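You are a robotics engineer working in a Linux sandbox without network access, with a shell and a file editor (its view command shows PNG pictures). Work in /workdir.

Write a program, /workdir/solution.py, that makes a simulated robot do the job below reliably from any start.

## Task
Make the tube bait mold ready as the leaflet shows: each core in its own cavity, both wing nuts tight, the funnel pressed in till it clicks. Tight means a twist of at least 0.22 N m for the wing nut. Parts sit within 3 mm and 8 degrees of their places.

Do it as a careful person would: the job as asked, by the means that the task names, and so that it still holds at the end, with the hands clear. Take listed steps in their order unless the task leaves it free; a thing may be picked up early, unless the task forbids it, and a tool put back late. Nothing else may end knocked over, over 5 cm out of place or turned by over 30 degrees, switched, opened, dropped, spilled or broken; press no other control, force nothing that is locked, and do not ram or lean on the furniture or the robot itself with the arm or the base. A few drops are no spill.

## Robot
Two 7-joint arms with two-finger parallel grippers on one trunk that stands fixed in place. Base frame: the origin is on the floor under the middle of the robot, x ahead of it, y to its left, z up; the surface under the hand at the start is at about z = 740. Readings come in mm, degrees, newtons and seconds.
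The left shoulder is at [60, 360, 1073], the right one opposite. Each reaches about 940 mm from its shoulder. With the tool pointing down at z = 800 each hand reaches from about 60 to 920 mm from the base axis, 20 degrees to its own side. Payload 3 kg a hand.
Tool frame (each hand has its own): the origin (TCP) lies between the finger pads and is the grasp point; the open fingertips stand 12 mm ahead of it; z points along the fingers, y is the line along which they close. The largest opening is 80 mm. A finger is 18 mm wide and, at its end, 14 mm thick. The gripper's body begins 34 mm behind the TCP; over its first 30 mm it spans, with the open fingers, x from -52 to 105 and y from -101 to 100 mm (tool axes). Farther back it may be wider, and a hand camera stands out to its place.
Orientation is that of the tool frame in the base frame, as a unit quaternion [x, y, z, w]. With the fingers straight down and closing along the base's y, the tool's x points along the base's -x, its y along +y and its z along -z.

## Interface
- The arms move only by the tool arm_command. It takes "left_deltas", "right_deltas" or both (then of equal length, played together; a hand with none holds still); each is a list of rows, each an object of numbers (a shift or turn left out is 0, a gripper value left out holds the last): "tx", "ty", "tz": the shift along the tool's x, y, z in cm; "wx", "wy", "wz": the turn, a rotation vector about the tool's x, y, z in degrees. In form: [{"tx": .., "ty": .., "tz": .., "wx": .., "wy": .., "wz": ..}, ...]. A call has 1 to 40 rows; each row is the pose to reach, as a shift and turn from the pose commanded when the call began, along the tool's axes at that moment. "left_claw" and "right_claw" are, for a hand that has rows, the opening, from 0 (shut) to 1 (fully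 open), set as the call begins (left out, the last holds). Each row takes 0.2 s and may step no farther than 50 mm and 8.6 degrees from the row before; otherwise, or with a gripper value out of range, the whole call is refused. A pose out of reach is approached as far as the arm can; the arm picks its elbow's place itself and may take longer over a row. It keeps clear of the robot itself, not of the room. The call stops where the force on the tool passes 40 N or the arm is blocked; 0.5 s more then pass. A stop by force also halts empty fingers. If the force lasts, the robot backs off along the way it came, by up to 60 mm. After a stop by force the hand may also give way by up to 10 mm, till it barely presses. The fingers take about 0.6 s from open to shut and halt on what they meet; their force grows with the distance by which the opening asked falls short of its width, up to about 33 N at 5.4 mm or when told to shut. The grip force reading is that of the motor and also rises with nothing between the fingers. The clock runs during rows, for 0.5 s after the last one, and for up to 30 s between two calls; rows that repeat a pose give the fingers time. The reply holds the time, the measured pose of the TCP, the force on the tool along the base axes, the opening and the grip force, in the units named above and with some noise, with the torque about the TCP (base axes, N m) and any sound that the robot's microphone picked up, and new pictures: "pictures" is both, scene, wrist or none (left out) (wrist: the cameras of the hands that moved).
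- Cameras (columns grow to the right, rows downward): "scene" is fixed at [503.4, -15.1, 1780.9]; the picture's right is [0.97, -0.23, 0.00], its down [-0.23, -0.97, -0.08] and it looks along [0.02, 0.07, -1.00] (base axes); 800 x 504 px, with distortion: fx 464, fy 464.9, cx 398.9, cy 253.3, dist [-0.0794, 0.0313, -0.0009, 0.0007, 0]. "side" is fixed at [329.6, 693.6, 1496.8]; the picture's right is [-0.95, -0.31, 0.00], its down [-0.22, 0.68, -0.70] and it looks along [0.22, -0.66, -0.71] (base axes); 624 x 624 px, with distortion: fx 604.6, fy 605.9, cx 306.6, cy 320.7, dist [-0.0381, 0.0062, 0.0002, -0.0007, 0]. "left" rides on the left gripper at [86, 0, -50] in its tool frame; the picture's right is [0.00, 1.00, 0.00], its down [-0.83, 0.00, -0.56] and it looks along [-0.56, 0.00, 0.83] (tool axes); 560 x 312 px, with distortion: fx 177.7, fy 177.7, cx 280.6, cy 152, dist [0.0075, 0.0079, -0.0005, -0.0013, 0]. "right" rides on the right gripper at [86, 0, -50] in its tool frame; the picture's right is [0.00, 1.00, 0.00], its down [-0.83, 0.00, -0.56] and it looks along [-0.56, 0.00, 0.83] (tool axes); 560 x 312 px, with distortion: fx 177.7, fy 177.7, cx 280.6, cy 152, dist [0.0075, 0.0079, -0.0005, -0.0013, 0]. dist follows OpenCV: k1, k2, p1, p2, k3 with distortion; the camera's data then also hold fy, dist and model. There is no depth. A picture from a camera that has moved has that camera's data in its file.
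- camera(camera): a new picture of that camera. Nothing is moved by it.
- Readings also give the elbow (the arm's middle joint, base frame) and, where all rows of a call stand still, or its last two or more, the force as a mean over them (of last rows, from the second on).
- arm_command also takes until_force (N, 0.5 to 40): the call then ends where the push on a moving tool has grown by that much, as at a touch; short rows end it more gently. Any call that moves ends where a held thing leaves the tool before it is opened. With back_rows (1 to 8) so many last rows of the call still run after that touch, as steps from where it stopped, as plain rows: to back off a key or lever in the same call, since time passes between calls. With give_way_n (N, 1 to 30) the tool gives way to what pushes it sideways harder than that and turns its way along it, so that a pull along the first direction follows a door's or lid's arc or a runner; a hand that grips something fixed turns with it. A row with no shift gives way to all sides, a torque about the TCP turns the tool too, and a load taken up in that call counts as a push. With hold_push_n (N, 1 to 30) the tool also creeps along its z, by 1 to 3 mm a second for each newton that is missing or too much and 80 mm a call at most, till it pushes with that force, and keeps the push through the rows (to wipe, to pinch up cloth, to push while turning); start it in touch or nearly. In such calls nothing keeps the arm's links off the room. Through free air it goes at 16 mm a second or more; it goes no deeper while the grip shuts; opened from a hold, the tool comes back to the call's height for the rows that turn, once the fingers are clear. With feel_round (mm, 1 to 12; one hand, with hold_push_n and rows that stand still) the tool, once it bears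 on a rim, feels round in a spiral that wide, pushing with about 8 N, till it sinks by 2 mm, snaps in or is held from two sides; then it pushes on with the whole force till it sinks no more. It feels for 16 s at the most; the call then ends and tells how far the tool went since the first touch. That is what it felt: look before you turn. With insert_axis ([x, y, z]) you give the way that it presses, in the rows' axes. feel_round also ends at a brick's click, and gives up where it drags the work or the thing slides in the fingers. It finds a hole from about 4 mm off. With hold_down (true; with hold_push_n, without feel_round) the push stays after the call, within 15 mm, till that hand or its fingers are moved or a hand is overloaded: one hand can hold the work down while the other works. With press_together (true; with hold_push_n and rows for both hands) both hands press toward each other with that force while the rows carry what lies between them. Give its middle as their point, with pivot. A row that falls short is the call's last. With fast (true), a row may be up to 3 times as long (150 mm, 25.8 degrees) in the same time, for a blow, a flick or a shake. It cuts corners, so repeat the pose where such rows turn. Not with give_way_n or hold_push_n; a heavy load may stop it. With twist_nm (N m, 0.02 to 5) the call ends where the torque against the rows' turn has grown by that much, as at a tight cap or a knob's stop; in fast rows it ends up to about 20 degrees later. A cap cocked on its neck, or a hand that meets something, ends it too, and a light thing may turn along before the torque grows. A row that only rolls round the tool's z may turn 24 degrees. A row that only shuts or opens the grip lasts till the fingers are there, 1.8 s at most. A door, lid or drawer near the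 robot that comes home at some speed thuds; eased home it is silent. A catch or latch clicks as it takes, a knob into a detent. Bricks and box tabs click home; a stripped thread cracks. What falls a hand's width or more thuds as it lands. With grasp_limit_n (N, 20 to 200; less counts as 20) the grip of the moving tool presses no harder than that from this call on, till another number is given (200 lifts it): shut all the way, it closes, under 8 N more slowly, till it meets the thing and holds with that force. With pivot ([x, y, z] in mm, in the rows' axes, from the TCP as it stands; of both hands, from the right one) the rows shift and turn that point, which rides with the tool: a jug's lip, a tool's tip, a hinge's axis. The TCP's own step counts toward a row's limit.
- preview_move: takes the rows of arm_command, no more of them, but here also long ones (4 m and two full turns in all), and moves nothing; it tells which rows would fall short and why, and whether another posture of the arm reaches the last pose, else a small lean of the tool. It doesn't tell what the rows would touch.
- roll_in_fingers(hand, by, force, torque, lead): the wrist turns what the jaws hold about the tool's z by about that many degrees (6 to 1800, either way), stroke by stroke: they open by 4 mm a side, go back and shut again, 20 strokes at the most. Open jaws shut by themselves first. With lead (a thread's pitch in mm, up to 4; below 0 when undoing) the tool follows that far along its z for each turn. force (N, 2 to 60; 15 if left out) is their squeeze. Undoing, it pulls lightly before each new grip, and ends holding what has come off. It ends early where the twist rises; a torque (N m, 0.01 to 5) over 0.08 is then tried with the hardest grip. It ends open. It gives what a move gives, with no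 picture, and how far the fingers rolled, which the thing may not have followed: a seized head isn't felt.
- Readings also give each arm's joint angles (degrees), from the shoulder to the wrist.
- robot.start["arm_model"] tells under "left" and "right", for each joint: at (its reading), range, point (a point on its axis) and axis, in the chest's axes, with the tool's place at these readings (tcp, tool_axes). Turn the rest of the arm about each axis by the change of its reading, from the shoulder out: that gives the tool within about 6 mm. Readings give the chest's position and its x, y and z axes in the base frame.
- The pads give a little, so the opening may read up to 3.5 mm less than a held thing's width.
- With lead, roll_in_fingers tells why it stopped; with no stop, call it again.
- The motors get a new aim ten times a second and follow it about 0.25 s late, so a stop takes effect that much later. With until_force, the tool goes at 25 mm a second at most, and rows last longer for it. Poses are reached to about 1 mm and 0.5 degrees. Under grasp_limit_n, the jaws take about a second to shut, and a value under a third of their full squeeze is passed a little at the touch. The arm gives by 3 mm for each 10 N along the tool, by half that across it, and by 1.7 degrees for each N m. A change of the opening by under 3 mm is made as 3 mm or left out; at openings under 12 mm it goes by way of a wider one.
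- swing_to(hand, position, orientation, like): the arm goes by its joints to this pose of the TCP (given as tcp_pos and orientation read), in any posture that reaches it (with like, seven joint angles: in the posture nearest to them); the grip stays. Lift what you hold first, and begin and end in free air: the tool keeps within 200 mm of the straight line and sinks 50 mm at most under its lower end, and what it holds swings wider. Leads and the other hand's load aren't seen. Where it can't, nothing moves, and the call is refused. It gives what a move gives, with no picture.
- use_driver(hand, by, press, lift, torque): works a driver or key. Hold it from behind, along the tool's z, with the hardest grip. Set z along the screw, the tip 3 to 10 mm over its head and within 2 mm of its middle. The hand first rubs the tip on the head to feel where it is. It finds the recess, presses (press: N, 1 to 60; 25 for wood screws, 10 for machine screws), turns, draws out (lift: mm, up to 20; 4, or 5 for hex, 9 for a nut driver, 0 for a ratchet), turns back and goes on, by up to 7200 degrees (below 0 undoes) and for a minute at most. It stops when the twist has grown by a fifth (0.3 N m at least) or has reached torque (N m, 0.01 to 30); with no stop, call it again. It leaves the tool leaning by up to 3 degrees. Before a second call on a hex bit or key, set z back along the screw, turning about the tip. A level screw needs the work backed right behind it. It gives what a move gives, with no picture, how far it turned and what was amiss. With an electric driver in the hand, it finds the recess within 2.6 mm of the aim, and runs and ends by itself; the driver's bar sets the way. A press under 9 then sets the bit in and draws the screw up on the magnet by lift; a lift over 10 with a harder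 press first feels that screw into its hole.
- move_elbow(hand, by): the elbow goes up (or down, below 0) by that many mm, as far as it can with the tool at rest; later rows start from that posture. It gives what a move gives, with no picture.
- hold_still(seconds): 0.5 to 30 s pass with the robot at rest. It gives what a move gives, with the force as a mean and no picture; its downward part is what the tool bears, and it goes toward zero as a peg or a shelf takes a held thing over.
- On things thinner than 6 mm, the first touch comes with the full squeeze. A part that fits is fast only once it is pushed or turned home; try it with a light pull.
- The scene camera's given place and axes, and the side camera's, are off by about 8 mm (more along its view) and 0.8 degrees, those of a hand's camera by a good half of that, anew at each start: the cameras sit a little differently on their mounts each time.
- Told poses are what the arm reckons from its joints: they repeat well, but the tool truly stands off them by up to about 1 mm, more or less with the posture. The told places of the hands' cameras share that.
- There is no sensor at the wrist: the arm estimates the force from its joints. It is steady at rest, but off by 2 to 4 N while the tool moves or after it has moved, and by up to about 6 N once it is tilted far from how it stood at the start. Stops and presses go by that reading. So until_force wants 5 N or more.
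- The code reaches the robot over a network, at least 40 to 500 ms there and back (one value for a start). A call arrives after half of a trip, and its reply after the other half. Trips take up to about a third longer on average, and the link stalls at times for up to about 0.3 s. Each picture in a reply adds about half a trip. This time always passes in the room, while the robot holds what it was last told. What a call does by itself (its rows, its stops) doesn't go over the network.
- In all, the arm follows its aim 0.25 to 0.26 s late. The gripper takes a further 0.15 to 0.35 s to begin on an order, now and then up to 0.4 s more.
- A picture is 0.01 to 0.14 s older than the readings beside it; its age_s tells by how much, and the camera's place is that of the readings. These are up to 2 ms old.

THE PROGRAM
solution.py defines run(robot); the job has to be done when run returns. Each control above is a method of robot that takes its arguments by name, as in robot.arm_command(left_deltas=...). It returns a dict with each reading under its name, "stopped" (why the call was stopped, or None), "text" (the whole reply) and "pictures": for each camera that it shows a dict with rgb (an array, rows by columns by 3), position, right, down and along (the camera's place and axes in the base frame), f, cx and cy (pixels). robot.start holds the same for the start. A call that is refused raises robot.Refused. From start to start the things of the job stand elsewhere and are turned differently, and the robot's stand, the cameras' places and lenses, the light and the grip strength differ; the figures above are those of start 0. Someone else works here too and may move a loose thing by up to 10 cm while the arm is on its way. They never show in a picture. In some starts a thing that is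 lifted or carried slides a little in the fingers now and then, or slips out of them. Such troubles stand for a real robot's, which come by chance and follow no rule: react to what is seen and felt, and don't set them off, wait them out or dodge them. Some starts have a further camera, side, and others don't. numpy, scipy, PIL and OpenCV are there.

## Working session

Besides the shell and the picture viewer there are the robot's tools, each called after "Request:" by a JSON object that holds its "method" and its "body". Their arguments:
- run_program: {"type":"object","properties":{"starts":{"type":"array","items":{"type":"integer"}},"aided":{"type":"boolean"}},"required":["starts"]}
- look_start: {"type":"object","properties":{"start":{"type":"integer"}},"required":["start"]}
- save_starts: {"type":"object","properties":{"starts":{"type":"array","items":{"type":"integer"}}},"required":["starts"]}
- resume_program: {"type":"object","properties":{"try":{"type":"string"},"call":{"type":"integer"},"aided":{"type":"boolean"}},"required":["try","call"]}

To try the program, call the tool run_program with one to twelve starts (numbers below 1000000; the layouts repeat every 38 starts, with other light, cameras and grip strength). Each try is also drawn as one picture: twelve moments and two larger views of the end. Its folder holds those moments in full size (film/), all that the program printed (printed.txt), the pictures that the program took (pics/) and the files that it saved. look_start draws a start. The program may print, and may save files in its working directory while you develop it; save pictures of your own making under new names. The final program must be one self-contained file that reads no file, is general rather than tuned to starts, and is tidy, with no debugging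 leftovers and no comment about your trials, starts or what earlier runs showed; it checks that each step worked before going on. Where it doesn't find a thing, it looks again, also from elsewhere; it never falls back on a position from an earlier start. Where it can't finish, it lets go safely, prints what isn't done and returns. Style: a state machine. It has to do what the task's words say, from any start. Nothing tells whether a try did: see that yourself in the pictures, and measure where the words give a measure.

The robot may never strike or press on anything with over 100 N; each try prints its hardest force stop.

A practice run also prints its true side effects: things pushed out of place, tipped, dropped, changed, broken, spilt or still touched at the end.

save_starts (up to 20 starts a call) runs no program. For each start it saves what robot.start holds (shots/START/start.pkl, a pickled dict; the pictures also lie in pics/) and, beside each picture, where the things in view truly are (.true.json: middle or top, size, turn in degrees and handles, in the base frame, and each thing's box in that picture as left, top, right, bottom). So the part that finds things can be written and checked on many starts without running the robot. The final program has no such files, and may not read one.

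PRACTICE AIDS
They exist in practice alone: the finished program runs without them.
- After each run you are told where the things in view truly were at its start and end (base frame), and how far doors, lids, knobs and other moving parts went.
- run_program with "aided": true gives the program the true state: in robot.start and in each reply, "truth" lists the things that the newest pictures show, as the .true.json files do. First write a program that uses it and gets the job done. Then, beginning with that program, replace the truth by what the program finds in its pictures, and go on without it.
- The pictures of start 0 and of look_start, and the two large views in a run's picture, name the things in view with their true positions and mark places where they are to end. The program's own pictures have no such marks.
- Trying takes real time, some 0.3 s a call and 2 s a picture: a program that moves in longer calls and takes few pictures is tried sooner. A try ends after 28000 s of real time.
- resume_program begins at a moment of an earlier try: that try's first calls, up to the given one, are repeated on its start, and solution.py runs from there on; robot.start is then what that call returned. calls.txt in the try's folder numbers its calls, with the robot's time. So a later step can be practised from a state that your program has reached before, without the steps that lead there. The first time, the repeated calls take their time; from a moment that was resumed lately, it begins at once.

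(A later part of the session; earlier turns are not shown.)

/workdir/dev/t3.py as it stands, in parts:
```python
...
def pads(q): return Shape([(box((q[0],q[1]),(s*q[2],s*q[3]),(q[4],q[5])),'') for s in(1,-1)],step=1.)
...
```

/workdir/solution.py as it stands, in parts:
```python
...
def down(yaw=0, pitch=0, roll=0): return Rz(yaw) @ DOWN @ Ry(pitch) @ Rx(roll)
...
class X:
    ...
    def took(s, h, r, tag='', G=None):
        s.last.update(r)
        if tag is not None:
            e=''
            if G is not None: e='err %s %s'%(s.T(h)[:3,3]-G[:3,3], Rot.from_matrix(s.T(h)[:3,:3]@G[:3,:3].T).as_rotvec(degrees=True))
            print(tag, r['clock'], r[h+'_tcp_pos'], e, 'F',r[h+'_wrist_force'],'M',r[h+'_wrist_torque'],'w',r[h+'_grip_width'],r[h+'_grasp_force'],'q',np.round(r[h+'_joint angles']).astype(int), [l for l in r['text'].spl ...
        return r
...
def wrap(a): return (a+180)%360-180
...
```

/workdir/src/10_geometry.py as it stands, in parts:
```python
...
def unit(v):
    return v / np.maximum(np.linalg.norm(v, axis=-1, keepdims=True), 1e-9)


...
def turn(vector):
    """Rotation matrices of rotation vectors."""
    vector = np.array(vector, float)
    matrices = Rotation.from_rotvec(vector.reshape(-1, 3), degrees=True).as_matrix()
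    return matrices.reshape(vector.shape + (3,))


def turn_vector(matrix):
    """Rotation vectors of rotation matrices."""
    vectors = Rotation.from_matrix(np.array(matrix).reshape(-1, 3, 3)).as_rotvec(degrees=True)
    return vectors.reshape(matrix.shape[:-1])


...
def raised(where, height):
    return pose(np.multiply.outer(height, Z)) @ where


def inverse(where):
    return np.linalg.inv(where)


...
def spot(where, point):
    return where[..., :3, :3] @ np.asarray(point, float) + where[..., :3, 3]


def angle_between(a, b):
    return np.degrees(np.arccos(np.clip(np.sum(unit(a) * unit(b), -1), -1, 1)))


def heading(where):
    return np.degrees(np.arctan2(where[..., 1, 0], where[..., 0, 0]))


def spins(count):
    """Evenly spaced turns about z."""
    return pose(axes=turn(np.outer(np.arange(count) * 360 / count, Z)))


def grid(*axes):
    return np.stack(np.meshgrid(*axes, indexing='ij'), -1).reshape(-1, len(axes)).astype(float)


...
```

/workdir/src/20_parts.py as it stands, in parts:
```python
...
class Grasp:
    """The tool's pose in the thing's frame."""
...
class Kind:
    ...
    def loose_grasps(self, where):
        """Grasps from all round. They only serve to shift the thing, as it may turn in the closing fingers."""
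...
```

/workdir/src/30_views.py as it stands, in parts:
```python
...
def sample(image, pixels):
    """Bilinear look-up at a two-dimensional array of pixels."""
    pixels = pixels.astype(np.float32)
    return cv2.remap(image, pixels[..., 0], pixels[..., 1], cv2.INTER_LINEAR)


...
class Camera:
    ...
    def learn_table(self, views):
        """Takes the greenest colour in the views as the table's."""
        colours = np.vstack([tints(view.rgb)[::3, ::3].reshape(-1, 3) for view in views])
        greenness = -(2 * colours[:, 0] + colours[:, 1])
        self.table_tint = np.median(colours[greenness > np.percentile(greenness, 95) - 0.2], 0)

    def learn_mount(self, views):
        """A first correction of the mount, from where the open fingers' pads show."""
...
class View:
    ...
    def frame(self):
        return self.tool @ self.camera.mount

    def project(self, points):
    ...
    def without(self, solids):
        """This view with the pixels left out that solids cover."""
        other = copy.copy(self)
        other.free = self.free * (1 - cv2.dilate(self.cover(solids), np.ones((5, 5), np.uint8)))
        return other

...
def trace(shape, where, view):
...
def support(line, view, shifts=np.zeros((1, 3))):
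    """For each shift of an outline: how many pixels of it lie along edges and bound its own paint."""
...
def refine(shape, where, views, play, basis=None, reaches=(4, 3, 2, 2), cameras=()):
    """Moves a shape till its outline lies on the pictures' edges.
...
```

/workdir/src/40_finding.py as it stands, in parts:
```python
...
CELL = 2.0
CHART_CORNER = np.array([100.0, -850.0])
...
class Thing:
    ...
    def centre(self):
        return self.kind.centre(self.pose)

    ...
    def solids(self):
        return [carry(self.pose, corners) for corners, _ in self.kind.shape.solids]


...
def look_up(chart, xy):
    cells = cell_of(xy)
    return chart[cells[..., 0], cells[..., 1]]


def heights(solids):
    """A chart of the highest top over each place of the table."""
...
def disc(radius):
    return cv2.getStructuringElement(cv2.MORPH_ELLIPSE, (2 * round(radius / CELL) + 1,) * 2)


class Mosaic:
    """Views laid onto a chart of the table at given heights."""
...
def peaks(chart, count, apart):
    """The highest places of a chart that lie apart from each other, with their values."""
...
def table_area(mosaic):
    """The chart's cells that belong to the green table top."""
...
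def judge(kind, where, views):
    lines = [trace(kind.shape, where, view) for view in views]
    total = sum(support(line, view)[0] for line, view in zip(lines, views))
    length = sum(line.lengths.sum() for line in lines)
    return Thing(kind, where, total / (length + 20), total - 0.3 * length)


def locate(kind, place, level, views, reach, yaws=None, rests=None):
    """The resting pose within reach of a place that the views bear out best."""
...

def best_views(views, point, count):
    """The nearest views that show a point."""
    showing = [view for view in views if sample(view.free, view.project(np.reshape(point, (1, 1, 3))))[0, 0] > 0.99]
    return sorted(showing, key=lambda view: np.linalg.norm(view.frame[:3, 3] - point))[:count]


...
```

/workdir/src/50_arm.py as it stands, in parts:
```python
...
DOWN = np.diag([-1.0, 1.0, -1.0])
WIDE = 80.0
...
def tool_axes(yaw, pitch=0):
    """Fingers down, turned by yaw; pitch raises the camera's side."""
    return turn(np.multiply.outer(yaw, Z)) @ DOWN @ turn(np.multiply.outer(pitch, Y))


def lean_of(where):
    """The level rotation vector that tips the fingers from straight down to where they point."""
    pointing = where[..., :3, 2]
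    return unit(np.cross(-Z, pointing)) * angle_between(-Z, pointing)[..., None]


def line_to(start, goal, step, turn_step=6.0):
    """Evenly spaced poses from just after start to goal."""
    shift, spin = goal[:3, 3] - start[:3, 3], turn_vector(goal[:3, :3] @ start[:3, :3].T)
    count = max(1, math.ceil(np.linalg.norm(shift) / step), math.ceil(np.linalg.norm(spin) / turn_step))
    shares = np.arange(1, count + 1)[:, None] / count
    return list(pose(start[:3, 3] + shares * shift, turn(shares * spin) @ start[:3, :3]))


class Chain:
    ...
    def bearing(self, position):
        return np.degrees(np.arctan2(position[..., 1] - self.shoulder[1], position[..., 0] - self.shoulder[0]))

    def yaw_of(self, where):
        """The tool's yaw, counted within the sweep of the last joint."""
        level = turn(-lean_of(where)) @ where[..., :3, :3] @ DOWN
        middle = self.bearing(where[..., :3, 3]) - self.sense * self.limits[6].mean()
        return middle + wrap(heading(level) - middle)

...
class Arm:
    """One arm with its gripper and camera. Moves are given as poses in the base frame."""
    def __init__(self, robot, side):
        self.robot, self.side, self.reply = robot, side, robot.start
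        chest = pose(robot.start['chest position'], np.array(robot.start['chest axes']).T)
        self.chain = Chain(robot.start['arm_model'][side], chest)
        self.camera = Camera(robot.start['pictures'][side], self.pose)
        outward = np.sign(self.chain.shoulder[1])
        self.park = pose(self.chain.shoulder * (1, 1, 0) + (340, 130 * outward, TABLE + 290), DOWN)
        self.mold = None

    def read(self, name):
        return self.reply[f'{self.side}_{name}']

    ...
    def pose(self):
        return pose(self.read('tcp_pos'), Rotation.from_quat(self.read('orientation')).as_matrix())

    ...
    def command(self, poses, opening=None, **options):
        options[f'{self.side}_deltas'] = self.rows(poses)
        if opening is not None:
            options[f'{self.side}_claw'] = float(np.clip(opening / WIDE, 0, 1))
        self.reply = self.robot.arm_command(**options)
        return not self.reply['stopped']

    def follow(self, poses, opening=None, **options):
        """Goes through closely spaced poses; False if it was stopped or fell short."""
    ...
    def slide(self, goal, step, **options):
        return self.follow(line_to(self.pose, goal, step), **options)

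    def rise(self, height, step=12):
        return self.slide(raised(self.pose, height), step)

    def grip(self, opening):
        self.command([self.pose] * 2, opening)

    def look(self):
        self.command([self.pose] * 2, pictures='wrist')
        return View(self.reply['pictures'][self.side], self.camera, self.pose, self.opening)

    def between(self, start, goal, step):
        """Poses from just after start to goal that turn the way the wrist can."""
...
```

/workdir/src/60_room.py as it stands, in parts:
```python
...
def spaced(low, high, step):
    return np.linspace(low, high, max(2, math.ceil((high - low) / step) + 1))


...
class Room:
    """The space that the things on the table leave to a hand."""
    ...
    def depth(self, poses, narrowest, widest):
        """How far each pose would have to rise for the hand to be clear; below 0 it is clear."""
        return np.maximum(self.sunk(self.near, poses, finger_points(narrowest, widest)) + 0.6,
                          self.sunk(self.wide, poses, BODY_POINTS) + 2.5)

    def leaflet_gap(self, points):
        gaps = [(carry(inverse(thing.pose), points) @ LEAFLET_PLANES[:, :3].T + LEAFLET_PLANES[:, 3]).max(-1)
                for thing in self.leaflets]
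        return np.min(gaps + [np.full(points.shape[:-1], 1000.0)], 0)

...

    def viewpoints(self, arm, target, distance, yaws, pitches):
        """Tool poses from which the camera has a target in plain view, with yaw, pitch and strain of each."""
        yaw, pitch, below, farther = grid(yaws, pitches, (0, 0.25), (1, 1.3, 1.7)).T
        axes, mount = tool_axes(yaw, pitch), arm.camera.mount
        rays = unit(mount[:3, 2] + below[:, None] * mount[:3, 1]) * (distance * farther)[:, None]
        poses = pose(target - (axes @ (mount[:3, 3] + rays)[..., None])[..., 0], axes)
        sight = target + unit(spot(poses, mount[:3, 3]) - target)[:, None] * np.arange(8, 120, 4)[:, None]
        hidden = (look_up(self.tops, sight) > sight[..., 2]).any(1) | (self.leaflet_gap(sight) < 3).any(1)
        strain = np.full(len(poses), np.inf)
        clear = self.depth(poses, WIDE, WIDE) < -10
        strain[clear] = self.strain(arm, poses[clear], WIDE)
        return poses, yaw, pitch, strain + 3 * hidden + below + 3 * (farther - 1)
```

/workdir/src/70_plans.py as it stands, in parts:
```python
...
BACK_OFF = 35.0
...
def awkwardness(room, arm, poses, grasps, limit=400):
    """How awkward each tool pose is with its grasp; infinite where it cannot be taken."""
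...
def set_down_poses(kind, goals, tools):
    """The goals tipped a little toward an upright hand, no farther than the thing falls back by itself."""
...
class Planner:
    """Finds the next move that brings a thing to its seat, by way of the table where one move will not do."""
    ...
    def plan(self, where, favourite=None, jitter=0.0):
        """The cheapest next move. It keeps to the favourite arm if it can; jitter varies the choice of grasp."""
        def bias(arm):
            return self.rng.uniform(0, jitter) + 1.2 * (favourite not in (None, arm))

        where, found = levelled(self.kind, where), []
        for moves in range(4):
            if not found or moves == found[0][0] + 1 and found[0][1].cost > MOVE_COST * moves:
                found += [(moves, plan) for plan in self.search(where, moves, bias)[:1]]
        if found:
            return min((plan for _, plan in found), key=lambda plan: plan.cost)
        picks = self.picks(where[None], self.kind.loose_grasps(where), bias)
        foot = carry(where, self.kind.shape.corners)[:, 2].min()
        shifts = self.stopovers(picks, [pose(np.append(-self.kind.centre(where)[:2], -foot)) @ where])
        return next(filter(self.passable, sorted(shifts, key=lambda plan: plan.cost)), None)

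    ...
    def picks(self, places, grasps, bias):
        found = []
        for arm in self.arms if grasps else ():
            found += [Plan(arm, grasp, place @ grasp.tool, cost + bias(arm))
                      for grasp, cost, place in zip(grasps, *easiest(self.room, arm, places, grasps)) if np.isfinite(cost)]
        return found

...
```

```bash
cd /workdir && python3 - <<'E'
def sub(f,a,b,n=1):
    s=open(f).read(); assert s.count(a)>=1,(f,a); open(f,'w').write(s.replace(a,b) if n==0 else s.replace(a,b,n))
f='src/40_finding.py'
s=open(f).read()
a=s.index('def best_views')
s=s[:a]+'''def locate_again(thing, level, views):
    """A thing that is known roughly, from close views. It may lean on something."""
    kind = thing.kind
    yaws = heading(thing.pose) + grid((0, 180), (-4, -2, 0, 2, 4)).sum(1) if kind.radius > 60 else None
    resting = locate(kind, thing.centre, level, views, 11, yaws)
    leaning = judge(kind, refine(kind.shape, resting.pose, views, (3, 3, 4, 10, 10, 10), pose(resting.centre)), views)
    return leaning if leaning.quality > resting.quality + 0.15 else resting


def best_views(views, point, count):
    """The nearest views that show a point."""
    showing = [view for view in views if sample(view.free, view.project(np.reshape(point, (1, 1, 3))))[0, 0] > 0.99]
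    return sorted(showing, key=lambda view: np.linalg.norm(view.frame[:3, 3] - point))[:count]


def find_leaflet(mosaic, area):
    """The leaflet, by the strip of paper at its foot with bare table before it."""
    places = slabs(mosaic.chart('paper'), mosaic.chart('table'), cv2.dilate(area, disc(40)), (420, 24),
                   np.arange(-134, -45, 4), 2, True)
    return max((locate(LEAFLET, place - 12 * turn(yaw * Z)[:2, 1], TABLE, mosaic.views, 18, yaw + np.arange(-4, 5, 2))
                for place, yaw in places), key=lambda thing: thing.quality)


def find_slab(kind, mosaic, area, known):
    """The best match for a flat, oblong kind of thing."""
    size, found = np.ptp(kind.shape.solids[0][0], axis=0)[:2], []
    if kind is MOLD:
        size = np.ptp(kind.shape.solids[1][0], axis=0)[:2]
    for place, yaw in slabs(mosaic.chart(kind.paint, known), mosaic.chart('table'), area, size, np.arange(0, 180, 10), 3):
        yaws = [yaw + flip + step for flip in np.arange(0, kind.rests[0].period, 180) for step in range(-9, 10, 3)]
        near = best_views(mosaic.views, np.append(place, TABLE), 4) or mosaic.views
        found.append(locate(kind, place, TABLE, near, 14, yaws))
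    return max(found, key=lambda thing: thing.quality)


def find_parts(kind, count, mosaic, area, floor, known):
    """Matches for a small kind of thing, one at each of the so many strongest patches of its paint."""
    chart = cv2.GaussianBlur(mosaic.chart(kind.paint, known) * area, (0, 0), (3 if kind is PIN else 5) / CELL)
    for place, value in peaks(chart, count, 22):
        level = look_up(floor, place)
        near = best_views(mosaic.views, np.append(place, level + 8), 3)
        if value > 0.08 and near:
            yield locate(kind, place, level, near, 8)


def locate_held(kind, where, view):
    """A held thing, which may have slid down a little or turned between the pads."""
    drops = np.outer(np.arange(-8, 3, 2), Z)
    drop = drops[np.argmax(support(trace(kind.shape, where, view), view, drops) * (1 - 0.02 * np.abs(drops[:, 2])))]
    closing = view.tool[:3, 1]
    across = unit(np.cross(closing, Z))
    basis = pose(view.tool[:3, 3] + drop, np.column_stack([across, closing, np.cross(across, closing)]))
    return judge(kind, refine(kind.shape, pose(drop) @ where, [view], (0.6, 0.4, 0.7, 0.7, 3, 1.5), basis), [view])
'''
open(f,'w').write(s)

f='src/50_arm.py'
sub(f,'''    def yaw_of(self, where):
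        """The tool's yaw, counted within the sweep of the last joint."""
        level = turn(-lean_of(where)) @ where[..., :3, :3] @ DOWN
        middle = self.bearing(where[..., :3, 3]) - self.sense * self.limits[6].mean()
''','''    def middle_yaw(self, position):
        return self.bearing(position) - self.sense * self.limits[6].mean()

    def yaw_of(self, where):
        """The tool's yaw, counted within the sweep of the last joint."""
        level = turn(-lean_of(where)) @ where[..., :3, :3] @ DOWN
        middle = self.middle_yaw(where[..., :3, 3])
''')
sub(f,'''def line_to(''','''def backed_off(where, height):
    """The tool as nearly straight above as it can be without shifting along the fingers' closing line."""
    return pose(np.multiply.outer(height, unit(Z - where[2, 1] * where[:3, 1]))) @ where


def line_to(''')
s=open(f).read()
a=s.index("        outward = np.sign"); b=s.index("    def read(self")
s=s[:a]+'''        self.outward = np.sign(self.chain.shoulder[1])
        self.park = pose(self.chain.shoulder * (1, 1, 0) + (340, 130 * self.outward, TABLE + 290), DOWN)
        self.mold = None
        self.clicked = False

'''+s[b:]
s=s.replace('''        self.reply = self.robot.arm_command(**options)
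''','''        self.reply = self.robot.arm_command(**options)
        self.clicked |= any(line.startswith('heard') and ('snap' in line or 'click' in line)
                            for line in self.reply['text'].splitlines())
''')
s=s.replace('''    def rise(self, height, step=12):
        return self.slide(raised(self.pose, height), step)
''','''    def lower(self, poses, force):
        """Goes through poses till it touches something."""
        self.follow(list(poses), until_force=force)

    def feel_in(self, width, force):
        self.command([self.pose] * 2, hold_push_n=force, feel_round=width, insert_axis=(-self.pose[2, :3]).tolist())

    def twist(self):
        """The mean torque about the vertical that the tool bears at rest."""
        readings = []
        for _ in range(4):
            self.command([self.pose])
            readings.append(self.read('wrist_torque')[2])
        return np.mean(readings)
''')
open(f,'w').write(s)

f='src/60_room.py'
s=open(f).read()
a=s.index("    def viewpoints")
s=s[:a]+'''    def viewpoints(self, arm, target, distance, best_pitch):
        """Tool poses from which the camera has a target in plain view, and how awkward each one is."""
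        yaw, pitch, below, farther = grid(range(-180, 180, 20), (-35, -17, 0, 18), (0, 0.25), (1, 1.3, 1.7)).T
        axes, mount = tool_axes(yaw, pitch), arm.camera.mount
        rays = unit(mount[:3, 2] + below[:, None] * mount[:3, 1]) * (distance * farther)[:, None]
        poses = pose(target - (axes @ (mount[:3, 3] + rays)[..., None])[..., 0], axes)
        sight = target + unit(spot(poses, mount[:3, 3]) - target)[:, None] * np.arange(30, distance, 4)[:, None]
        hidden = (look_up(self.tops, sight) > sight[..., 2]).any(1) | (self.leaflet_gap(sight) < 3).any(1)
        strain = np.full(len(poses), np.inf)
        clear = self.depth(poses, WIDE, WIDE) < -10
        strain[clear] = self.strain(arm, poses[clear], WIDE)
        return poses, strain + 3 * hidden + below + 3 * (farther - 1) + np.abs(pitch - best_pitch) / 30
'''
open(f,'w').write(s)

f='src/70_plans.py'
sub(f,'''        picks = self.picks(where[None], self.kind.loose_grasps(where), bias)
        foot = carry''','''        return self.shift(where, self.picks(where[None], self.kind.loose_grasps(where), bias))

    def shift(self, where, picks):
        """The easiest way to put it in a roomy place, lying as it did."""
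        foot = carry''')
E
cat > src/80_job.py <<'E'


# ---------------------------------------------------------------- the job

FAINT = 0.3
CLEAR = 0.42
THREAD = 7.0
TIGHT = 0.45
SETBACKS = 12


class Setback(Exception):
    """A step did not turn out as it should."""


def require(condition, otherwise):
    if not condition:
        raise Setback(otherwise)


@dataclass(eq=False)
class Task:
    """A thing to be put in. seat is in the mold's frame; from rim above it on, the thing is in its hole."""
    name: str
    kind: Kind
    seat: np.ndarray
    rim: float
    sitting: Thing = None
    fastened: bool = False

    @property
    def done(self):
        return self.sitting is not None and (self.fastened or self.kind not in (NUT, FUNNEL))

    @cached_property
    def showing(self):
        """Its kind, cut down to what sticks out of the mold."""
        return self.kind if self.kind in (LID, NUT) else replace(self.kind, shape=self.kind.shape.above(self.rim))

    def sighted(self, mold, views):
        """The thing as the views show it in its seat, or None if they do not."""
        kind, seat = self.showing, mold @ self.seat
        guesses = seat[None]
        if kind is NUT:
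            guesses = np.vstack([raised(seat, -depth) @ spins(24)[:12] for depth in (0, THREAD / 2, THREAD)])
        guess = max(guesses, key=lambda where: judge(kind, where, views).score)
        seen = judge(kind, refine(kind.shape, guess, views, (1, 1, 1.5, 2, 2, 5), pose(kind.centre(guess))), views)
        off, tilt = np.linalg.norm(seen.centre - kind.centre(guess)), angle_between(seen.pose[:3, 2], Z)
        return seen if seen.quality > FAINT and off < 2.5 and tilt < (1.5 if kind is LID else 8) else None


def leaflet_steps():
    tasks = [Task(kind.name, kind, pose((*pocket, PLATE - 8)), 8) for kind, pocket in zip(CORES, POCKETS)]
    orders = 'first', 'second'
    tasks += [Task(f'{order} dowel pin', PIN, pose((*hole, PLATE - 11)), 11) for order, hole in zip(orders, DOWELS)]
    tasks += [Task(LID.name, LID, pose(PLATE * Z), 28)]
    tasks += [Task(f'{order} wing nut', NUT, pose((*stud, LID_TOP + THREAD)), 5) for order, stud in zip(orders, STUDS)]
    return tasks + [Task(FUNNEL.name, FUNNEL, pose((*SPRUE, LID_TOP - 9)), 9)]


class State(Enum):
    EXPLORE = auto()
    SURVEY = auto()
    CALIBRATE = auto()
    FIND = auto()
    CHOOSE = auto()
    INSPECT = auto()
    PICK = auto()
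    CARRY = auto()
    SET_DOWN = auto()
    SEAT = auto()
    CHECK = auto()
    TIGHTEN = auto()
    PRESS = auto()
    REVIEW = auto()
    RECOVER = auto()
    LEAVE = auto()
    END = auto()


class Job:
    """The state machine. Each state is the method of its name, which returns the next state or raises Setback."""

    def __init__(self, robot):
        self.robot, self.rng = robot, np.random.default_rng(0)
        self.arms = [Arm(robot, 'left'), Arm(robot, 'right')]
        self.arm = self.arms[0]
        self.tasks = leaflet_steps()
        self.task = self.tasks[0]
        self.area = self.leaflet = self.mold = self.rack = None
        self.views, self.loose, self.doubted = [], [], []
        self.thing = self.plan = self.held = None
        self.setbacks = self.moves = 0
        self.reviewed = False

    def run(self):
        state = State.EXPLORE
        while state is not State.END:
            try:
                state = getattr(self, state.name.lower())()
            except (Setback, self.robot.Refused) as setback:
                print(f'{self.task.name}: {setback}')
                self.setbacks += 1
                state = State.RECOVER if self.setbacks < SETBACKS + 4 else State.END
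        undone = [task.name for task in self.tasks if not task.done]
        print(f'Not done: {", ".join(undone)}.' if undone else 'The mold is ready.')

    # ------------------------------------------------------------ what is known

    def sticking_out(self):
        """The things that sit in the mold and are not part of its shape."""
        return [task.sitting for task in self.tasks
                if task.sitting and (self.mold.kind is MOLD or task.kind in (NUT, FUNNEL))]

    def room(self, without=None):
        things = [self.leaflet, self.mold, self.rack] + self.loose + self.sticking_out()
        return Room([thing for thing in things if thing and thing is not without])

    def floor(self, without=None):
        """A chart of the flat tops on which a thing may lie."""
        slabs = [thing for thing in self.loose + [self.rack] if thing and thing.kind in (LID, RACK) and thing is not without]
        return heights(self.mold.solids[:2] + [thing.solids[0] for thing in slabs])

    def planner(self):
        seat = self.mold.pose @ self.task.seat
        return Planner(self.task.kind, self.arms, self.room(self.thing), self.area, seat, self.rng)

    def replan(self, favourite=None):
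        self.plan = self.planner().plan(self.thing.pose, favourite, 0.7 * min(self.setbacks, 3))
        require(self.plan, 'there is no way to take it')

    def sight_mold(self, views, before=()):
        """The mold's pose as the arm in use sees it in these views, past the solids before it."""
        hidden = list(before) + [solid for thing in self.sticking_out() for solid in thing.solids]
        return refine(self.mold.kind.shape, self.arm.mold, [view.without(hidden) for view in views],
                      (0.7, 0.7, 0.5, 0.1, 0.1, 0.2), reaches=(3, 2, 2))

    def holding(self):
        if self.held is None:
            return False
        grasp = self.plan.grasp
        return self.arm.opening > 3 if grasp.loose else abs(self.arm.opening + 0.6 - grasp.width) < 2.5

    # ------------------------------------------------------------ getting about

    def use(self, arm):
        """Gets the other arm out of this one's way."""
        if arm is not self.arm:
            self.travel(self.arm.park)
            self.arm = arm

    def travel(self, goal, opening=WIDE):
        arm = self.arm
        if self.held is None:
            route = self.room().route(arm, arm.pose, goal, opening)
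        else:
            route = self.room(self.thing).route(arm, arm.pose, goal, arm.opening, Thing(self.thing.kind, self.held))
        require(route, 'there is no way for the arm')
        if self.held is None and abs(arm.opening - opening) > 3:
            arm.grip(opening)
        require(arm.follow(route), f'the arm did not get there ({arm.reply["stopped"]})')

    def let_go(self, opening):
        """Opens the fingers and rises till they could open fully."""
        arm = self.arm
        arm.grip(min(opening, WIDE))
        self.held = None
        height = max(BACK_OFF, self.room().depth(arm.pose[None], 0, WIDE)[0] + 8)
        require(arm.slide(backed_off(arm.pose, height), 6), 'the hand did not come clear')

    def look_round(self, target, distance, count, pitch=0, yaw=None):
        """Views of a target from so many different sides."""
        arm, room, views = self.arm, self.room(), []
        poses, costs = room.viewpoints(arm, target, distance, pitch)
        yaws = arm.chain.yaw_of(poses)
        costs += self.rng.uniform(0, 0.3 * min(self.setbacks, 3), len(costs))
        for _ in range(count):
            turning = np.abs(yaws - arm.chain.yaw_of(arm.pose)) / 250 if yaw is None else np.abs(yaws - yaw) / 60
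            order = np.argsort(costs + turning)[:8]
            best = next((k for k in order if np.isfinite(costs[k]) and room.route(arm, arm.pose, poses[k], WIDE)), None)
            if best is not None:
                self.travel(poses[best])
                views.append(arm.look())
                costs += 4 * np.clip(1 - np.abs(wrap(yaws - yaws[best])) / 80, 0, None)
        return views

    def look_at_mold(self, count):
        views = self.look_round(spot(self.mold.pose, PLATE * Z), 145, count)
        require(views, 'the mold is out of reach')
        return views

    # ------------------------------------------------------------ states: finding

    def explore(self):
        """Looks over the table from high up for its extent and for the leaflet, which the arms have to avoid."""
        views = []
        self.use(self.arms[1])
        for arm in self.arms:
            self.use(arm)
            ahead, own = 60 * (self.setbacks % 3), []
            for inward, yaw in (0, -30), (210, -10), (420, 0):
                self.travel(pose(arm.park[:3, 3] + (ahead + 40, -inward * arm.outward, 0), tool_axes(yaw * arm.outward)))
                own.append(arm.look())
            arm.camera.learn_table(own)
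            views += own
        mosaic = Mosaic(views, TABLE + 8)
        self.area = table_area(mosaic)
        require(self.area.any(), 'the table is not in sight')
        leaflet = find_leaflet(mosaic, self.area)
        require(leaflet.quality > CLEAR, 'the leaflet is not in sight')
        self.leaflet = leaflet
        return State.SURVEY

    def survey(self):
        """Takes pictures of all the table within reach, each time from somewhat other places."""
        places = np.argwhere(self.area) * CELL + CHART_CORNER
        places = places[np.min([np.linalg.norm(places - arm.chain.shoulder[:2], axis=1) for arm in self.arms], 0) < 900]
        targets = grid(*[spaced(low + 100, high - 100, 250) for low, high in zip(places.min(0), places.max(0))], (TABLE,))
        targets[:, :2] += self.rng.uniform(-20, 20, (len(targets), 2)) * min(self.setbacks, 3)
        targets = targets[self.room().leaflet_gap(targets) > 0]
        middle, self.views = np.clip(np.median(targets[:, 1]), -100, 100), []
        for arm in sorted(self.arms, key=lambda arm: arm is not self.arm):
            self.use(arm)
            views = [view for target in targets if (target[1] > middle) == (arm.outward > 0)
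                     for view in self.look_round(target, 280, 1, 18, 0)]
            if arm.mold is None:
                require(views, 'the table is out of reach')
                arm.camera.learn_mount(views)
            self.views += views
        if any(arm.mold is None for arm in self.arms):
            return State.CALIBRATE
        self.use(min(self.arms, key=lambda arm: math.dist(arm.chain.shoulder, self.mold.centre)))
        self.views += self.look_at_mold(3)
        return State.FIND

    def calibrate(self):
        """Finds the mold, and with it how each hand's camera really sits."""
        mosaic = Mosaic(self.views, TABLE + 8)
        self.area = table_area(mosaic)
        mold = find_slab(MOLD, mosaic, self.area, self.leaflet.solids)
        require(mold.quality > FAINT, 'the mold is not in sight')
        self.mold = mold
        for arm in sorted(self.arms, key=lambda arm: arm is not self.arm):
            self.use(arm)
            close = self.look_at_mold(4)
            where = locate_again(self.mold, TABLE, close).pose
            views = close + [view for view in self.views if view.camera is arm.camera]
            where = refine(MOLD.shape, where, views, (5, 5, 1, 0.2, 0.2, 2), None, (6, 4, 3, 2, 2), [arm.camera])
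            require(judge(MOLD, where, close).quality > CLEAR, 'the mold is not where it seemed to be')
            arm.mold = self.mold.pose = where
            self.views += close
        self.leaflet.pose = refine(LEAFLET.shape, self.leaflet.pose, self.views, (8, 8, 1, 0.1, 0.1, 2))
        return State.FIND

    def find(self):
        """Finds the loose things in the survey's pictures."""
        task, fixed = self.task, self.leaflet.solids + self.mold.solids
        if not task.sitting and self.moves:
            self.note_seated(task.sighted(self.sight_mold(self.views[-3:]), self.views[-3:]))
        wanted = [task.kind for task in self.tasks if not task.sitting]
        mosaic = Mosaic(self.views, TABLE + 8)
        rack = find_slab(RACK, mosaic, self.area, fixed)
        self.rack = rack if rack.quality > CLEAR else self.rack
        self.loose = [find_slab(LID, mosaic, self.area, fixed)] if LID in wanted else []
        self.loose = [thing for thing in self.loose if thing.quality > FAINT]
        floor, area = self.floor(), cv2.erode(self.area, disc(8))
        mosaic = Mosaic(self.views, floor + 9)
        for kind in filter(wanted.count, CORES + [FUNNEL, NUT, PIN]):
            known = self.leaflet.solids + (self.rack.solids if self.rack and kind in (NUT, FUNNEL, PIN) else [])
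            known += [solid for thing in self.loose + self.sticking_out() + [self.mold]
                      for solid, (_, paint) in zip(thing.solids, thing.kind.shape.solids) if paint or kind is PIN]
            matches = list(find_parts(kind, wanted.count(kind) + (4 if kind is PIN else 2), mosaic, area, floor, known))
            for match in matches:
                match.quality -= 0.15 * sum(other.kind is kind and math.dist(other.centre, match.centre) < 12
                                            for other in self.doubted)
            for match in sorted(matches, key=lambda match: -match.quality):
                same = [other for other in self.loose if other.kind is kind]
                if (match.quality > FAINT and len(same) < wanted.count(kind)
                        and all(math.dist(other.centre, match.centre) > 20 for other in same)):
                    self.loose.append(match)
        return State.CHOOSE

    def choose(self):
        """Takes up the first step of the leaflet that is not done, and plans its next move."""
        task = next((task for task in self.tasks if not task.done), None)
        if (task is None or task.kind is LID) and not self.reviewed:
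            return State.REVIEW
        if task is None:
            return State.LEAVE
        if self.tasks.index(task) > self.tasks.index(self.task):
            self.setbacks = self.moves = 0
        self.task = task
        if task.sitting:
            return State.TIGHTEN if task.kind is NUT else State.PRESS
        seat = spot(self.mold.pose, task.seat[:3, 3])
        things = [thing for thing in self.loose if thing.kind is task.kind]
        require(things, 'it is not in sight')
        if self.thing not in things:
            self.thing = min(things, key=lambda thing: math.dist(thing.centre, seat))
        self.replan()
        return State.INSPECT

    def inspect(self):
        """Looks at the thing from close by with the arm that is to take it, and plans with what that shows."""
        thing = self.thing
        self.use(self.plan.arm)
        views = self.look_round(thing.centre, 125 + thing.kind.radius / 2, 2)
        require(views, 'there is no place to look at it from')
        seen = locate_again(thing, look_up(self.floor(thing), thing.centre), views)
        if seen.quality < CLEAR:
            self.doubted.append(thing)
            raise Setback('it is not where it was seen')
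        thing.pose = seen.pose
        self.replan(self.arm)
        return State.PICK if self.plan.arm is self.arm else State.INSPECT

    # ------------------------------------------------------------ states: handling

    def pick(self):
        """Makes sure from just above that the thing is still there, and takes it."""
        arm, thing, grasp = self.arm, self.thing, self.plan.grasp
        self.moves += 1
        require(self.moves < 14, 'it has been moved often and is no nearer to its seat')
        self.travel(backed_off(self.plan.pick, BACK_OFF), grasp.width + GAPE)
        views = [arm.look()]
        seen = refine(thing.kind.shape, thing.pose, views, (1, 1, 0.3, 0.3, 0.3, 1.5), pose(thing.centre))
        require(judge(thing.kind, seen, views).quality > FAINT, 'it is no longer where it was')
        pick = seen @ inverse(thing.pose) @ self.plan.pick
        arm.lower(backed_off(pick, np.append(np.arange(BACK_OFF - 3, 7, -2.5), np.linspace(6, 0, 5))), 8)
        require(arm.pose[2, 3] - pick[2, 3] < 2.5, 'the fingers met something on their way down')
        arm.grip(0)
        self.held = inverse(arm.pose) @ pick @ inverse(grasp.tool)
        self.held[1, 3] = inverse(grasp.tool)[1, 3]
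        require(self.holding(), 'the fingers did not get hold of it as planned')
        return State.CARRY

    def carry(self):
        """Brings the thing over its seat, or over the place where it is to be put down."""
        plan, grasp = self.plan, inverse(self.held)
        if plan.seats:
            self.travel(raised(self.arm.mold @ inverse(self.mold.pose) @ plan.goal @ grasp, self.task.rim + 9))
        else:
            self.travel(raised(set_down_poses(self.thing.kind, plan.goal, grasp) @ grasp, 16))
        require(self.holding(), 'it has slipped')
        return State.SEAT if plan.seats else State.SET_DOWN

    def set_down(self):
        """Lowers the thing onto the table, to take it again in a better way."""
        self.arm.lower(raised(self.arm.pose, -np.arange(1.25, 21, 1.25)), 6)
        self.thing.pose = self.plan.goal
        self.let_go(self.arm.opening + GAPE)
        return State.CHOOSE if self.setbacks < SETBACKS else State.LEAVE

    def seat(self):
        """Lines the held thing up with its hole by sight, lowers it, and feels it in if it bears on the rim."""
        arm, task = self.arm, self.task
        arm.clicked = False
        for spiral in (3, 5):
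            view = arm.look()
            require(self.holding(), 'it has slipped')
            held = locate_held(task.kind, view.tool @ self.held, view)
            self.held = inverse(view.tool) @ held.pose
            goal = self.sight_mold([view], held.solids) @ inverse(self.mold.pose) @ self.plan.goal @ inverse(self.held)
            arm.slide(raised(goal, task.rim + 7), 3)
            arm.lower(raised(goal, np.arange(task.rim + 6, -4, -1.25)), 8)
            if arm.pose[2, 3] - goal[2, 3] > 1.5 and self.holding():
                arm.feel_in(spiral, 14)
            require(self.holding(), 'it has slipped')
            if arm.pose[2, 3] - goal[2, 3] < min(task.rim - 2, 4):
                self.let_go(arm.opening + GAPE)
                return State.CHECK
            arm.slide(raised(arm.pose, goal[2, 3] + task.rim + 9 - arm.pose[2, 3]), 3)
        raise Setback('it does not go in')

    def check(self):
        """Looks whether the thing sits in its place."""
        views = [self.arm.look()]
        seen = self.task.sighted(self.arm.mold, views)
        if not seen:
            views = self.look_round(spot(self.mold.pose, self.task.seat[:3, 3] + 15 * Z), 130, 2)
            seen = self.task.sighted(self.arm.mold, views)
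        require(seen, 'it does not sit in its place')
        self.loose.remove(self.thing)
        self.note_seated(seen)
        return State.CHOOSE

    def note_seated(self, seen):
        self.task.sitting = seen
        if seen and seen.kind is LID:
            self.mold.kind, self.reviewed = CLOSED_MOLD, False

    def tighten(self):
        """Runs the wing nut down by half turns, holding it by its hub, till it is tight."""
        task, opening = self.task, 50
        hub = task.seat[:3, 3] + (16 - THREAD) * Z
        room, place = self.room(task.sitting), spot(self.mold.pose, hub)
        self.use(min(self.arms, key=lambda arm: (arm is not self.arm) + room.strain(
            arm, pose(place, tool_axes(arm.chain.middle_yaw(place) + np.arange(-90, 91, 30))), opening).max()))
        arm = self.arm
        last = arm.chain.middle_yaw(place) - 85
        first = last + 15 + (heading(task.sitting.pose) - last - 15) % 180
        self.travel(pose(place + BACK_OFF * Z, tool_axes(first)), opening)
        views = [arm.look()]
        mold = self.sight_mold(views)
        task.sitting = task.sighted(mold, views)
        require(task.sitting, 'it is not on its stud')
        place, first = spot(mold, hub), first + wrap(2 * (heading(task.sitting.pose) - first)) / 2
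        arm.slide(pose(place + BACK_OFF * Z, tool_axes(first)), 3)
        arm.lower(raised(pose(place, tool_axes(first)), np.linspace(BACK_OFF, 0, 16)), 8)
        require(arm.pose[2, 3] - place[2] < 2.5, 'the fingers met something on their way down')
        for _ in range(16):
            arm.grip(0)
            require(13 < arm.opening < 20, 'the fingers did not get hold of its hub')
            if self.stroke(last):
                self.let_go(opening)
                task.sitting = task.sighted(mold, [arm.look()])
                require(task.sitting, 'it is not on its stud')
                task.fastened = True
                return State.CHOOSE
            arm.grip(opening)
            back = arm.chain.yaw_of(arm.pose) + 180
            require(arm.follow(arm.between(arm.pose, pose(place, tool_axes(back)), 3)), 'the fingers met something')
        raise Setback('it does not get tight')

    def stroke(self, last):
        """Turns the nut on to a yaw under a light push; whether it got tight on the way."""
        arm = self.arm
        while arm.chain.yaw_of(arm.pose) > last + 5:
            poses = arm.between(arm.pose, pose(arm.pose[:3, 3], tool_axes(last)), 3)
            if arm.command(poses, hold_push_n=6, twist_nm=0.35) and arm.read('wrist_torque')[2] < 0.3:
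                break
            for _ in range(10):
                if arm.twist() > TIGHT:
                    return True
                arm.command([arm.pose @ pose(axes=turn(4 * Z))])
        return False

    def press(self):
        """Presses the funnel down with the shut fingertips till it clicks."""
        task = self.task
        if not self.arm.clicked:
            mouth = self.task.seat[:3, 3] + FUNNEL.shape.corners[:, 2].max() * Z
            yaw, pitch = grid(range(-180, 180, 15), (-20, -10, 0, 10, 20)).T
            poses = pose(spot(self.arm.mold, mouth), tool_axes(yaw, pitch)) @ pose(np.outer(9 * np.sign(pitch), X) - 12 * Z)
            grasps = [Grasp(pose(), 0, abs(lean) / 10) for lean in pitch]
            costs = awkwardness(self.room(task.sitting), self.arm, poses, grasps)
            costs += np.abs(self.arm.chain.yaw_of(poses) - self.arm.chain.yaw_of(self.arm.pose)) / 250
            require(np.isfinite(costs.min()), 'its mouth is out of reach')
            touch = poses[costs.argmin()]
            self.travel(raised(touch, 12), 0)
            for force in (20, 30, 38):
                if not self.arm.clicked:
                    above = self.arm.pose[2, 3] - touch[2, 3]
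                    self.arm.lower(raised(touch, np.arange(above, -0.7 * force, -1)), force)
                    self.arm.slide(raised(touch, 3), 3)
            self.let_go(0)
            require(self.arm.clicked, 'it does not click')
        task.fastened = True
        return State.CHOOSE

    def review(self):
        """Before the mold is closed, and at the end: looks whether all still sits in its place."""
        views = self.look_at_mold(2)
        mold = self.sight_mold(views)
        for task in self.tasks:
            if task.sitting in self.sticking_out() and not task.sighted(mold, views):
                closer = self.look_round(task.sitting.centre, 130, 2)
                if not task.sighted(mold, closer):
                    task.sitting, task.fastened = None, False
                    raise Setback(f'the {task.name} has left its place')
        self.reviewed = True
        return State.CHOOSE

    # ------------------------------------------------------------ states: trouble and the end

    def recover(self):
        """Puts down what is still held and gets clear; then looks at everything anew, or gives up."""
        arm = self.arm
        if self.held is not None and arm.opening > 3 and arm.pose[2, 3] > self.plan.pick[2, 3] + 8:
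            plan = replace(self.plan, seats=False)
            self.plan = self.planner().shift(plan.pick @ inverse(plan.grasp.tool), [plan])
            if self.plan:
                self.plan.grasp = replace(plan.grasp, loose=True)
                return State.CARRY
            self.plan = plan
            arm.lower(raised(arm.pose, -np.arange(1.5, 120, 1.5)), 6)
        self.let_go(arm.opening + GAPE * (arm.read('grasp_force') > 5))
        if self.setbacks >= SETBACKS:
            return State.LEAVE
        return State.SURVEY if self.leaflet else State.EXPLORE

    def leave(self):
        """Takes the hands clear of the work."""
        self.travel(self.arm.park)
        return State.END


def run(robot):
    Job(robot).run()
E
cat > dev/spy.py <<'E'


# ================================================================ DEV ONLY
import pickle, time, sys, traceback
np.set_printoptions(suppress=True, precision=1, linewidth=220)
_out = open('out.txt', 'w'); _pics = open('pics.pkl', 'wb'); _t0 = time.time(); _S = {'truth': [], 'n': 0, 'calls': 0, 'state': '', 'clock': 0}
_print = print
def log(*a): _out.write(' '.join(map(str, a)) + '\n'); _out.flush()
def print(*a): log('!!', *a); _print(*a)
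_KNOWN = ('clock', 'left_', 'right_', 'chest', 'left joints', 'right joints', 'pictures')
class _Spy:
    def __init__(s, r): s.r = r; s.start = r.start; s.Refused = r.Refused
    def __getattr__(s, n):
        f = getattr(s.r, n)
        def call(**k):
            r = f(**k); _S['calls'] += 1; _S['clock'] = r.get('clock', _S['clock']); h = 'left' if 'left_deltas' in k or k.get('hand') == 'left' else 'right'
            if r.get('pictures') and 'truth' in r: _S['truth'] = r['truth']
            extra = [l.split('; the commanded')[0][:150] for l in r['text'].split('\n') if not l.startswith(_KNOWN) and l.strip()]
            opts = {a: (round(b, 2) if isinstance(b, float) else b) for a, b in k.items() if 'deltas' not in a and a != 'insert_axis'}
            if h + '_tcp_pos' in r: log('      c%d' % _S['calls'], h[0], len(k.get(h + '_deltas', [])), opts or '', r[h + '_tcp_pos'], 'F', r[h + '_wrist_force'], 'Mz', r[h + '_wrist_torque'][2], 'w', r[h + '_grip_width'], 'q', np.round(r[h + '_joint angles']).astype(int), extra or '')
            return r
        return call
def _vs(t):
    N = {'upper half': 'upper mold half', 'funnel': 'sprue funnel', 'rack': 'pin rack', 'leaflet': 'mold leaflet'}.get(t.kind.name, 'mold core' if 'core' in t.kind.name else t.kind.name)
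    k = t.kind
    for c in CORES + [PIN, FUNNEL]:
        if c.name == k.name: k = c
    m = spot(t.pose, (k.shape.corners.min(0) + k.shape.corners.max(0)) / 2)
    if N == 'mold leaflet': m = spot(t.pose, (0, 96.5, 132))
    T = [u for u in _S['truth'] if u['name'] == N]
    s = '%s q%.2f %s yaw %.0f tilt %.0f' % (t.kind.name, t.quality, m, heading(t.pose), angle_between(t.pose[:3, 2], Z))
    if T:
        u = min(T, key=lambda u: math.dist(u['centre'], m)); s += ' | off %s yaw %.0f tilt %.0f' % (m - u['centre'], u['yaw'], u['tilt'])
    return s
def _wrap(owner, name, after):
    f = owner[name] if isinstance(owner, dict) else getattr(owner, name)
    def g(*a, **k):
        r = f(*a, **k); after(r, *a); return r
    if isinstance(owner, dict): owner[name] = g
    else: setattr(owner, name, g)
def _keep(v, arm):
    v.n = _S['n']; _S['n'] += 1
    p = dict(v.picture); p['rgb'] = cv2.imencode('.png', p['rgb'])[1]
    pickle.dump(dict(n=v.n, state=_S['state'], task=_S['job'].task.name, side=arm.side, pic=p, tool=v.tool, opening=v.opening, truth=_S['truth'], told=arm.camera.told_mount, err=arm.camera.mount_error.copy(), tint=arm.camera.table_tint, call=_S['calls']), _pics); _pics.flush()
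    log('    pic', v.n)
def _fit(tag, t, views):
    pickle.dump(dict(fit=tag, kind=t.kind.name, pose=t.pose, q=t.quality, views=[v.n for v in views], task=_S['job'].task.name, state=_S['state']), _pics); _pics.flush()
    log('  ', tag, _vs(t), [v.n for v in views])
_wrap(Arm, 'look', _keep)
_G = globals()
_wrap(_G, 'locate_again', lambda r, t, l, v: _fit('again', r, v))
_wrap(_G, 'locate_held', lambda r, k, w, v: (_fit('held', r, [v]), log('      moved', (inverse(v.tool) @ r.pose)[:3, 3] - (inverse(v.tool) @ w)[:3, 3], turn_vector(v.tool[:3, :3].T @ r.pose[:3, :3] @ w[:3, :3].T @ v.tool[:3, :3]))))
_wrap(_G, 'find_leaflet', lambda r, m, a: _fit('leaflet', r, m.views))
_wrap(_G, 'find_slab', lambda r, k, m, *a: _fit('slab', r, best_views(m.views, r.centre, 4)))
_wrap(_G, 'judge', lambda r, k, w, v: _S.__setitem__('judged', (r, v)) or (sys._getframe(2).f_code.co_name in ('pick', 'calibrate') and _fit('judge', r, v)))
_wrap(Task, 'sighted', lambda r, t, m, v: _fit('sighted ' + ('yes' if r else 'NO') + ' d%s' % (_S['judged'][0].pose[:3, 3] - (m @ t.seat)[:3, 3]), *_S['judged']))
_wrap(Job, 'sight_mold', lambda r, j, v, *a: log('   mold', r[:3, 3], 'moved', r[:3, 3] - j.arm.mold[:3, 3], '%.2f' % (heading(r) - heading(j.arm.mold))))
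_wrap(Job, 'replan', lambda r, j, *a: log('   plan', j.plan.arm.side, 'cost %.1f' % j.plan.cost, 'seats' if j.plan.seats else 'to %s' % j.thing.kind.centre(j.plan.goal), 'loose' * j.plan.grasp.loose, 'w', j.plan.grasp.width, 'pick', j.plan.pick[:3, 3], 'lean', lean_of(j.plan.pick)[:2], lean_of(j.plan.goal @ j.plan.grasp.tool)[:2]))
_wrap(Job, 'find', lambda r, j: [_fit('found', t, best_views(j.views, t.centre, 3)) for t in j.loose])
_wrap(Job, 'calibrate', lambda r, j: [log('   cal', a.side, a.mold[:3, 3], '%.2f' % heading(a.mold), a.camera.mount_error) for a in j.arms])
def _state(name):
    f = getattr(Job, name)
    def g(self):
        _S['state'] = name; _S['job'] = self
        log('%s %s  [call %d clock %.0f real %.0f]' % (name.upper(), self.task.name, _S['calls'], _S['clock'], time.time() - _t0))
        return f(self)
    setattr(Job, name, g)
for _s in State:
    if _s is not State.END: _state(_s.name.lower())
def run(robot):
    _S['truth'] = robot.start.get('truth', [])
    try: Job(_Spy(robot)).run()
    except Exception: log(traceback.format_exc()); raise
    log('END [call %d clock %.0f real %.0f pics %d]' % (_S['calls'], _S['clock'], time.time() - _t0, _S['n']))
E
cat > dev/build.sh <<'E'
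cd /workdir; if [ "$1" = final ]; then cat src/[0-9]*.py > solution.py; else cat src/[0-9]*.py dev/spy.py > solution.py; fi; python3 -m py_compile solution.py && wc solution.py; rm -rf __pycache__
E
sh dev/build.sh; python3 -m pyflakes solution.py 2>&1 | head
```

```text
 1780 10383 86896 solution.py
python3.13: No module named pyflakes
```

Request:
{"method": "run_program", "body": {"starts": [0], "aided": true}}

```text
start 0: the program ran to its end; ended at 1798 s after 695 calls; force stops 0; side effects: none; picture: runs/017_start0/film.png
truly, at the start (base frame, mm): mold core middle [747.0, 138.0, 751.0], turned -3.0 degrees; mold core middle [671.0, 266.0, 751.0], turned -146.0 degrees; mold core middle [715.0, 84.0, 751.0], turned -67.0 degrees; mold core middle [676.0, 356.0, 751.0], turned 18.0 degrees; dowel pin middle [579.0, -48.0, 753.0], turned -130.0 degrees; dowel pin middle [356.0, -71.0, 753.0], turned -152.0 degrees; upper mold half middle [489.0, -163.0, 763.0], turned -174.0 degrees; wing nut middle [753.0, -128.0, 748.0], turned -39.0 degrees; wing nut middle [505.0, -6.0, 748.0], turned -158.0 degrees; sprue funnel middle [403.0, 118.0, 751.0], turned -116.0 degrees; pin rack middle [665.0, -130.0, 748.0], turned -90.0 degrees
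truly, at the end (base frame, mm): mold core middle [551.0, 172.0, 771.0], turned -91.0 degrees; mold core middle [553.0, 144.0, 771.0], turned -90.0 degrees; mold core middle [556.0, 116.0, 771.0], turned -90.0 degrees; mold core middle [559.0, 88.0, 771.0], turned -90.0 degrees; dowel pin middle [600.0, 62.0, 770.0], turned -38.0 degrees; dowel pin middle [600.0, 198.0, 770.0], turned -76.0 degrees; upper mold half middle [571.0, 130.0, 791.0], turned -90.0 degrees; wing nut middle [511.0, -109.0, 751.0], turned -42.0 degrees; wing nut middle [564.0, 198.0, 795.0], turned -92.0 degrees; sprue funnel middle [403.0, 118.0, 751.0], turned -116.0 degrees; pin rack middle [665.0, -130.0, 748.0], turned -90.0 degrees
second dowel pin: it is not in sight
second dowel pin: it is not in sight
first wing nut: the fingers did not get hold of it as planned
first wing nut: the fingers did not get hold of it as planned
first wing nut: the fingers did not get hold of it as planned
second wing nut: the arm did not get there (None)
second wing nut: the hand did not come clear
second wing nut: the hand did not come clear
second wing nut: the hand did not come clear
second wing nut: the hand did not come clear
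second wing nut: the hand did not come clear
second wing nut: the hand did not come clear
second wing nut: the hand did not come clear
second wing nut: the hand did not come clear
second wing nut: the hand did not come clear
second wing nut: the hand did not come clear
second wing nut: the hand did not come clear
second wing nut: the hand did not come clear
second wing nut: the hand did not come clear
second wing nut: the hand did not come clear
second wing nut: the hand did not come clear
Not done: second wing nut, funnel.
```

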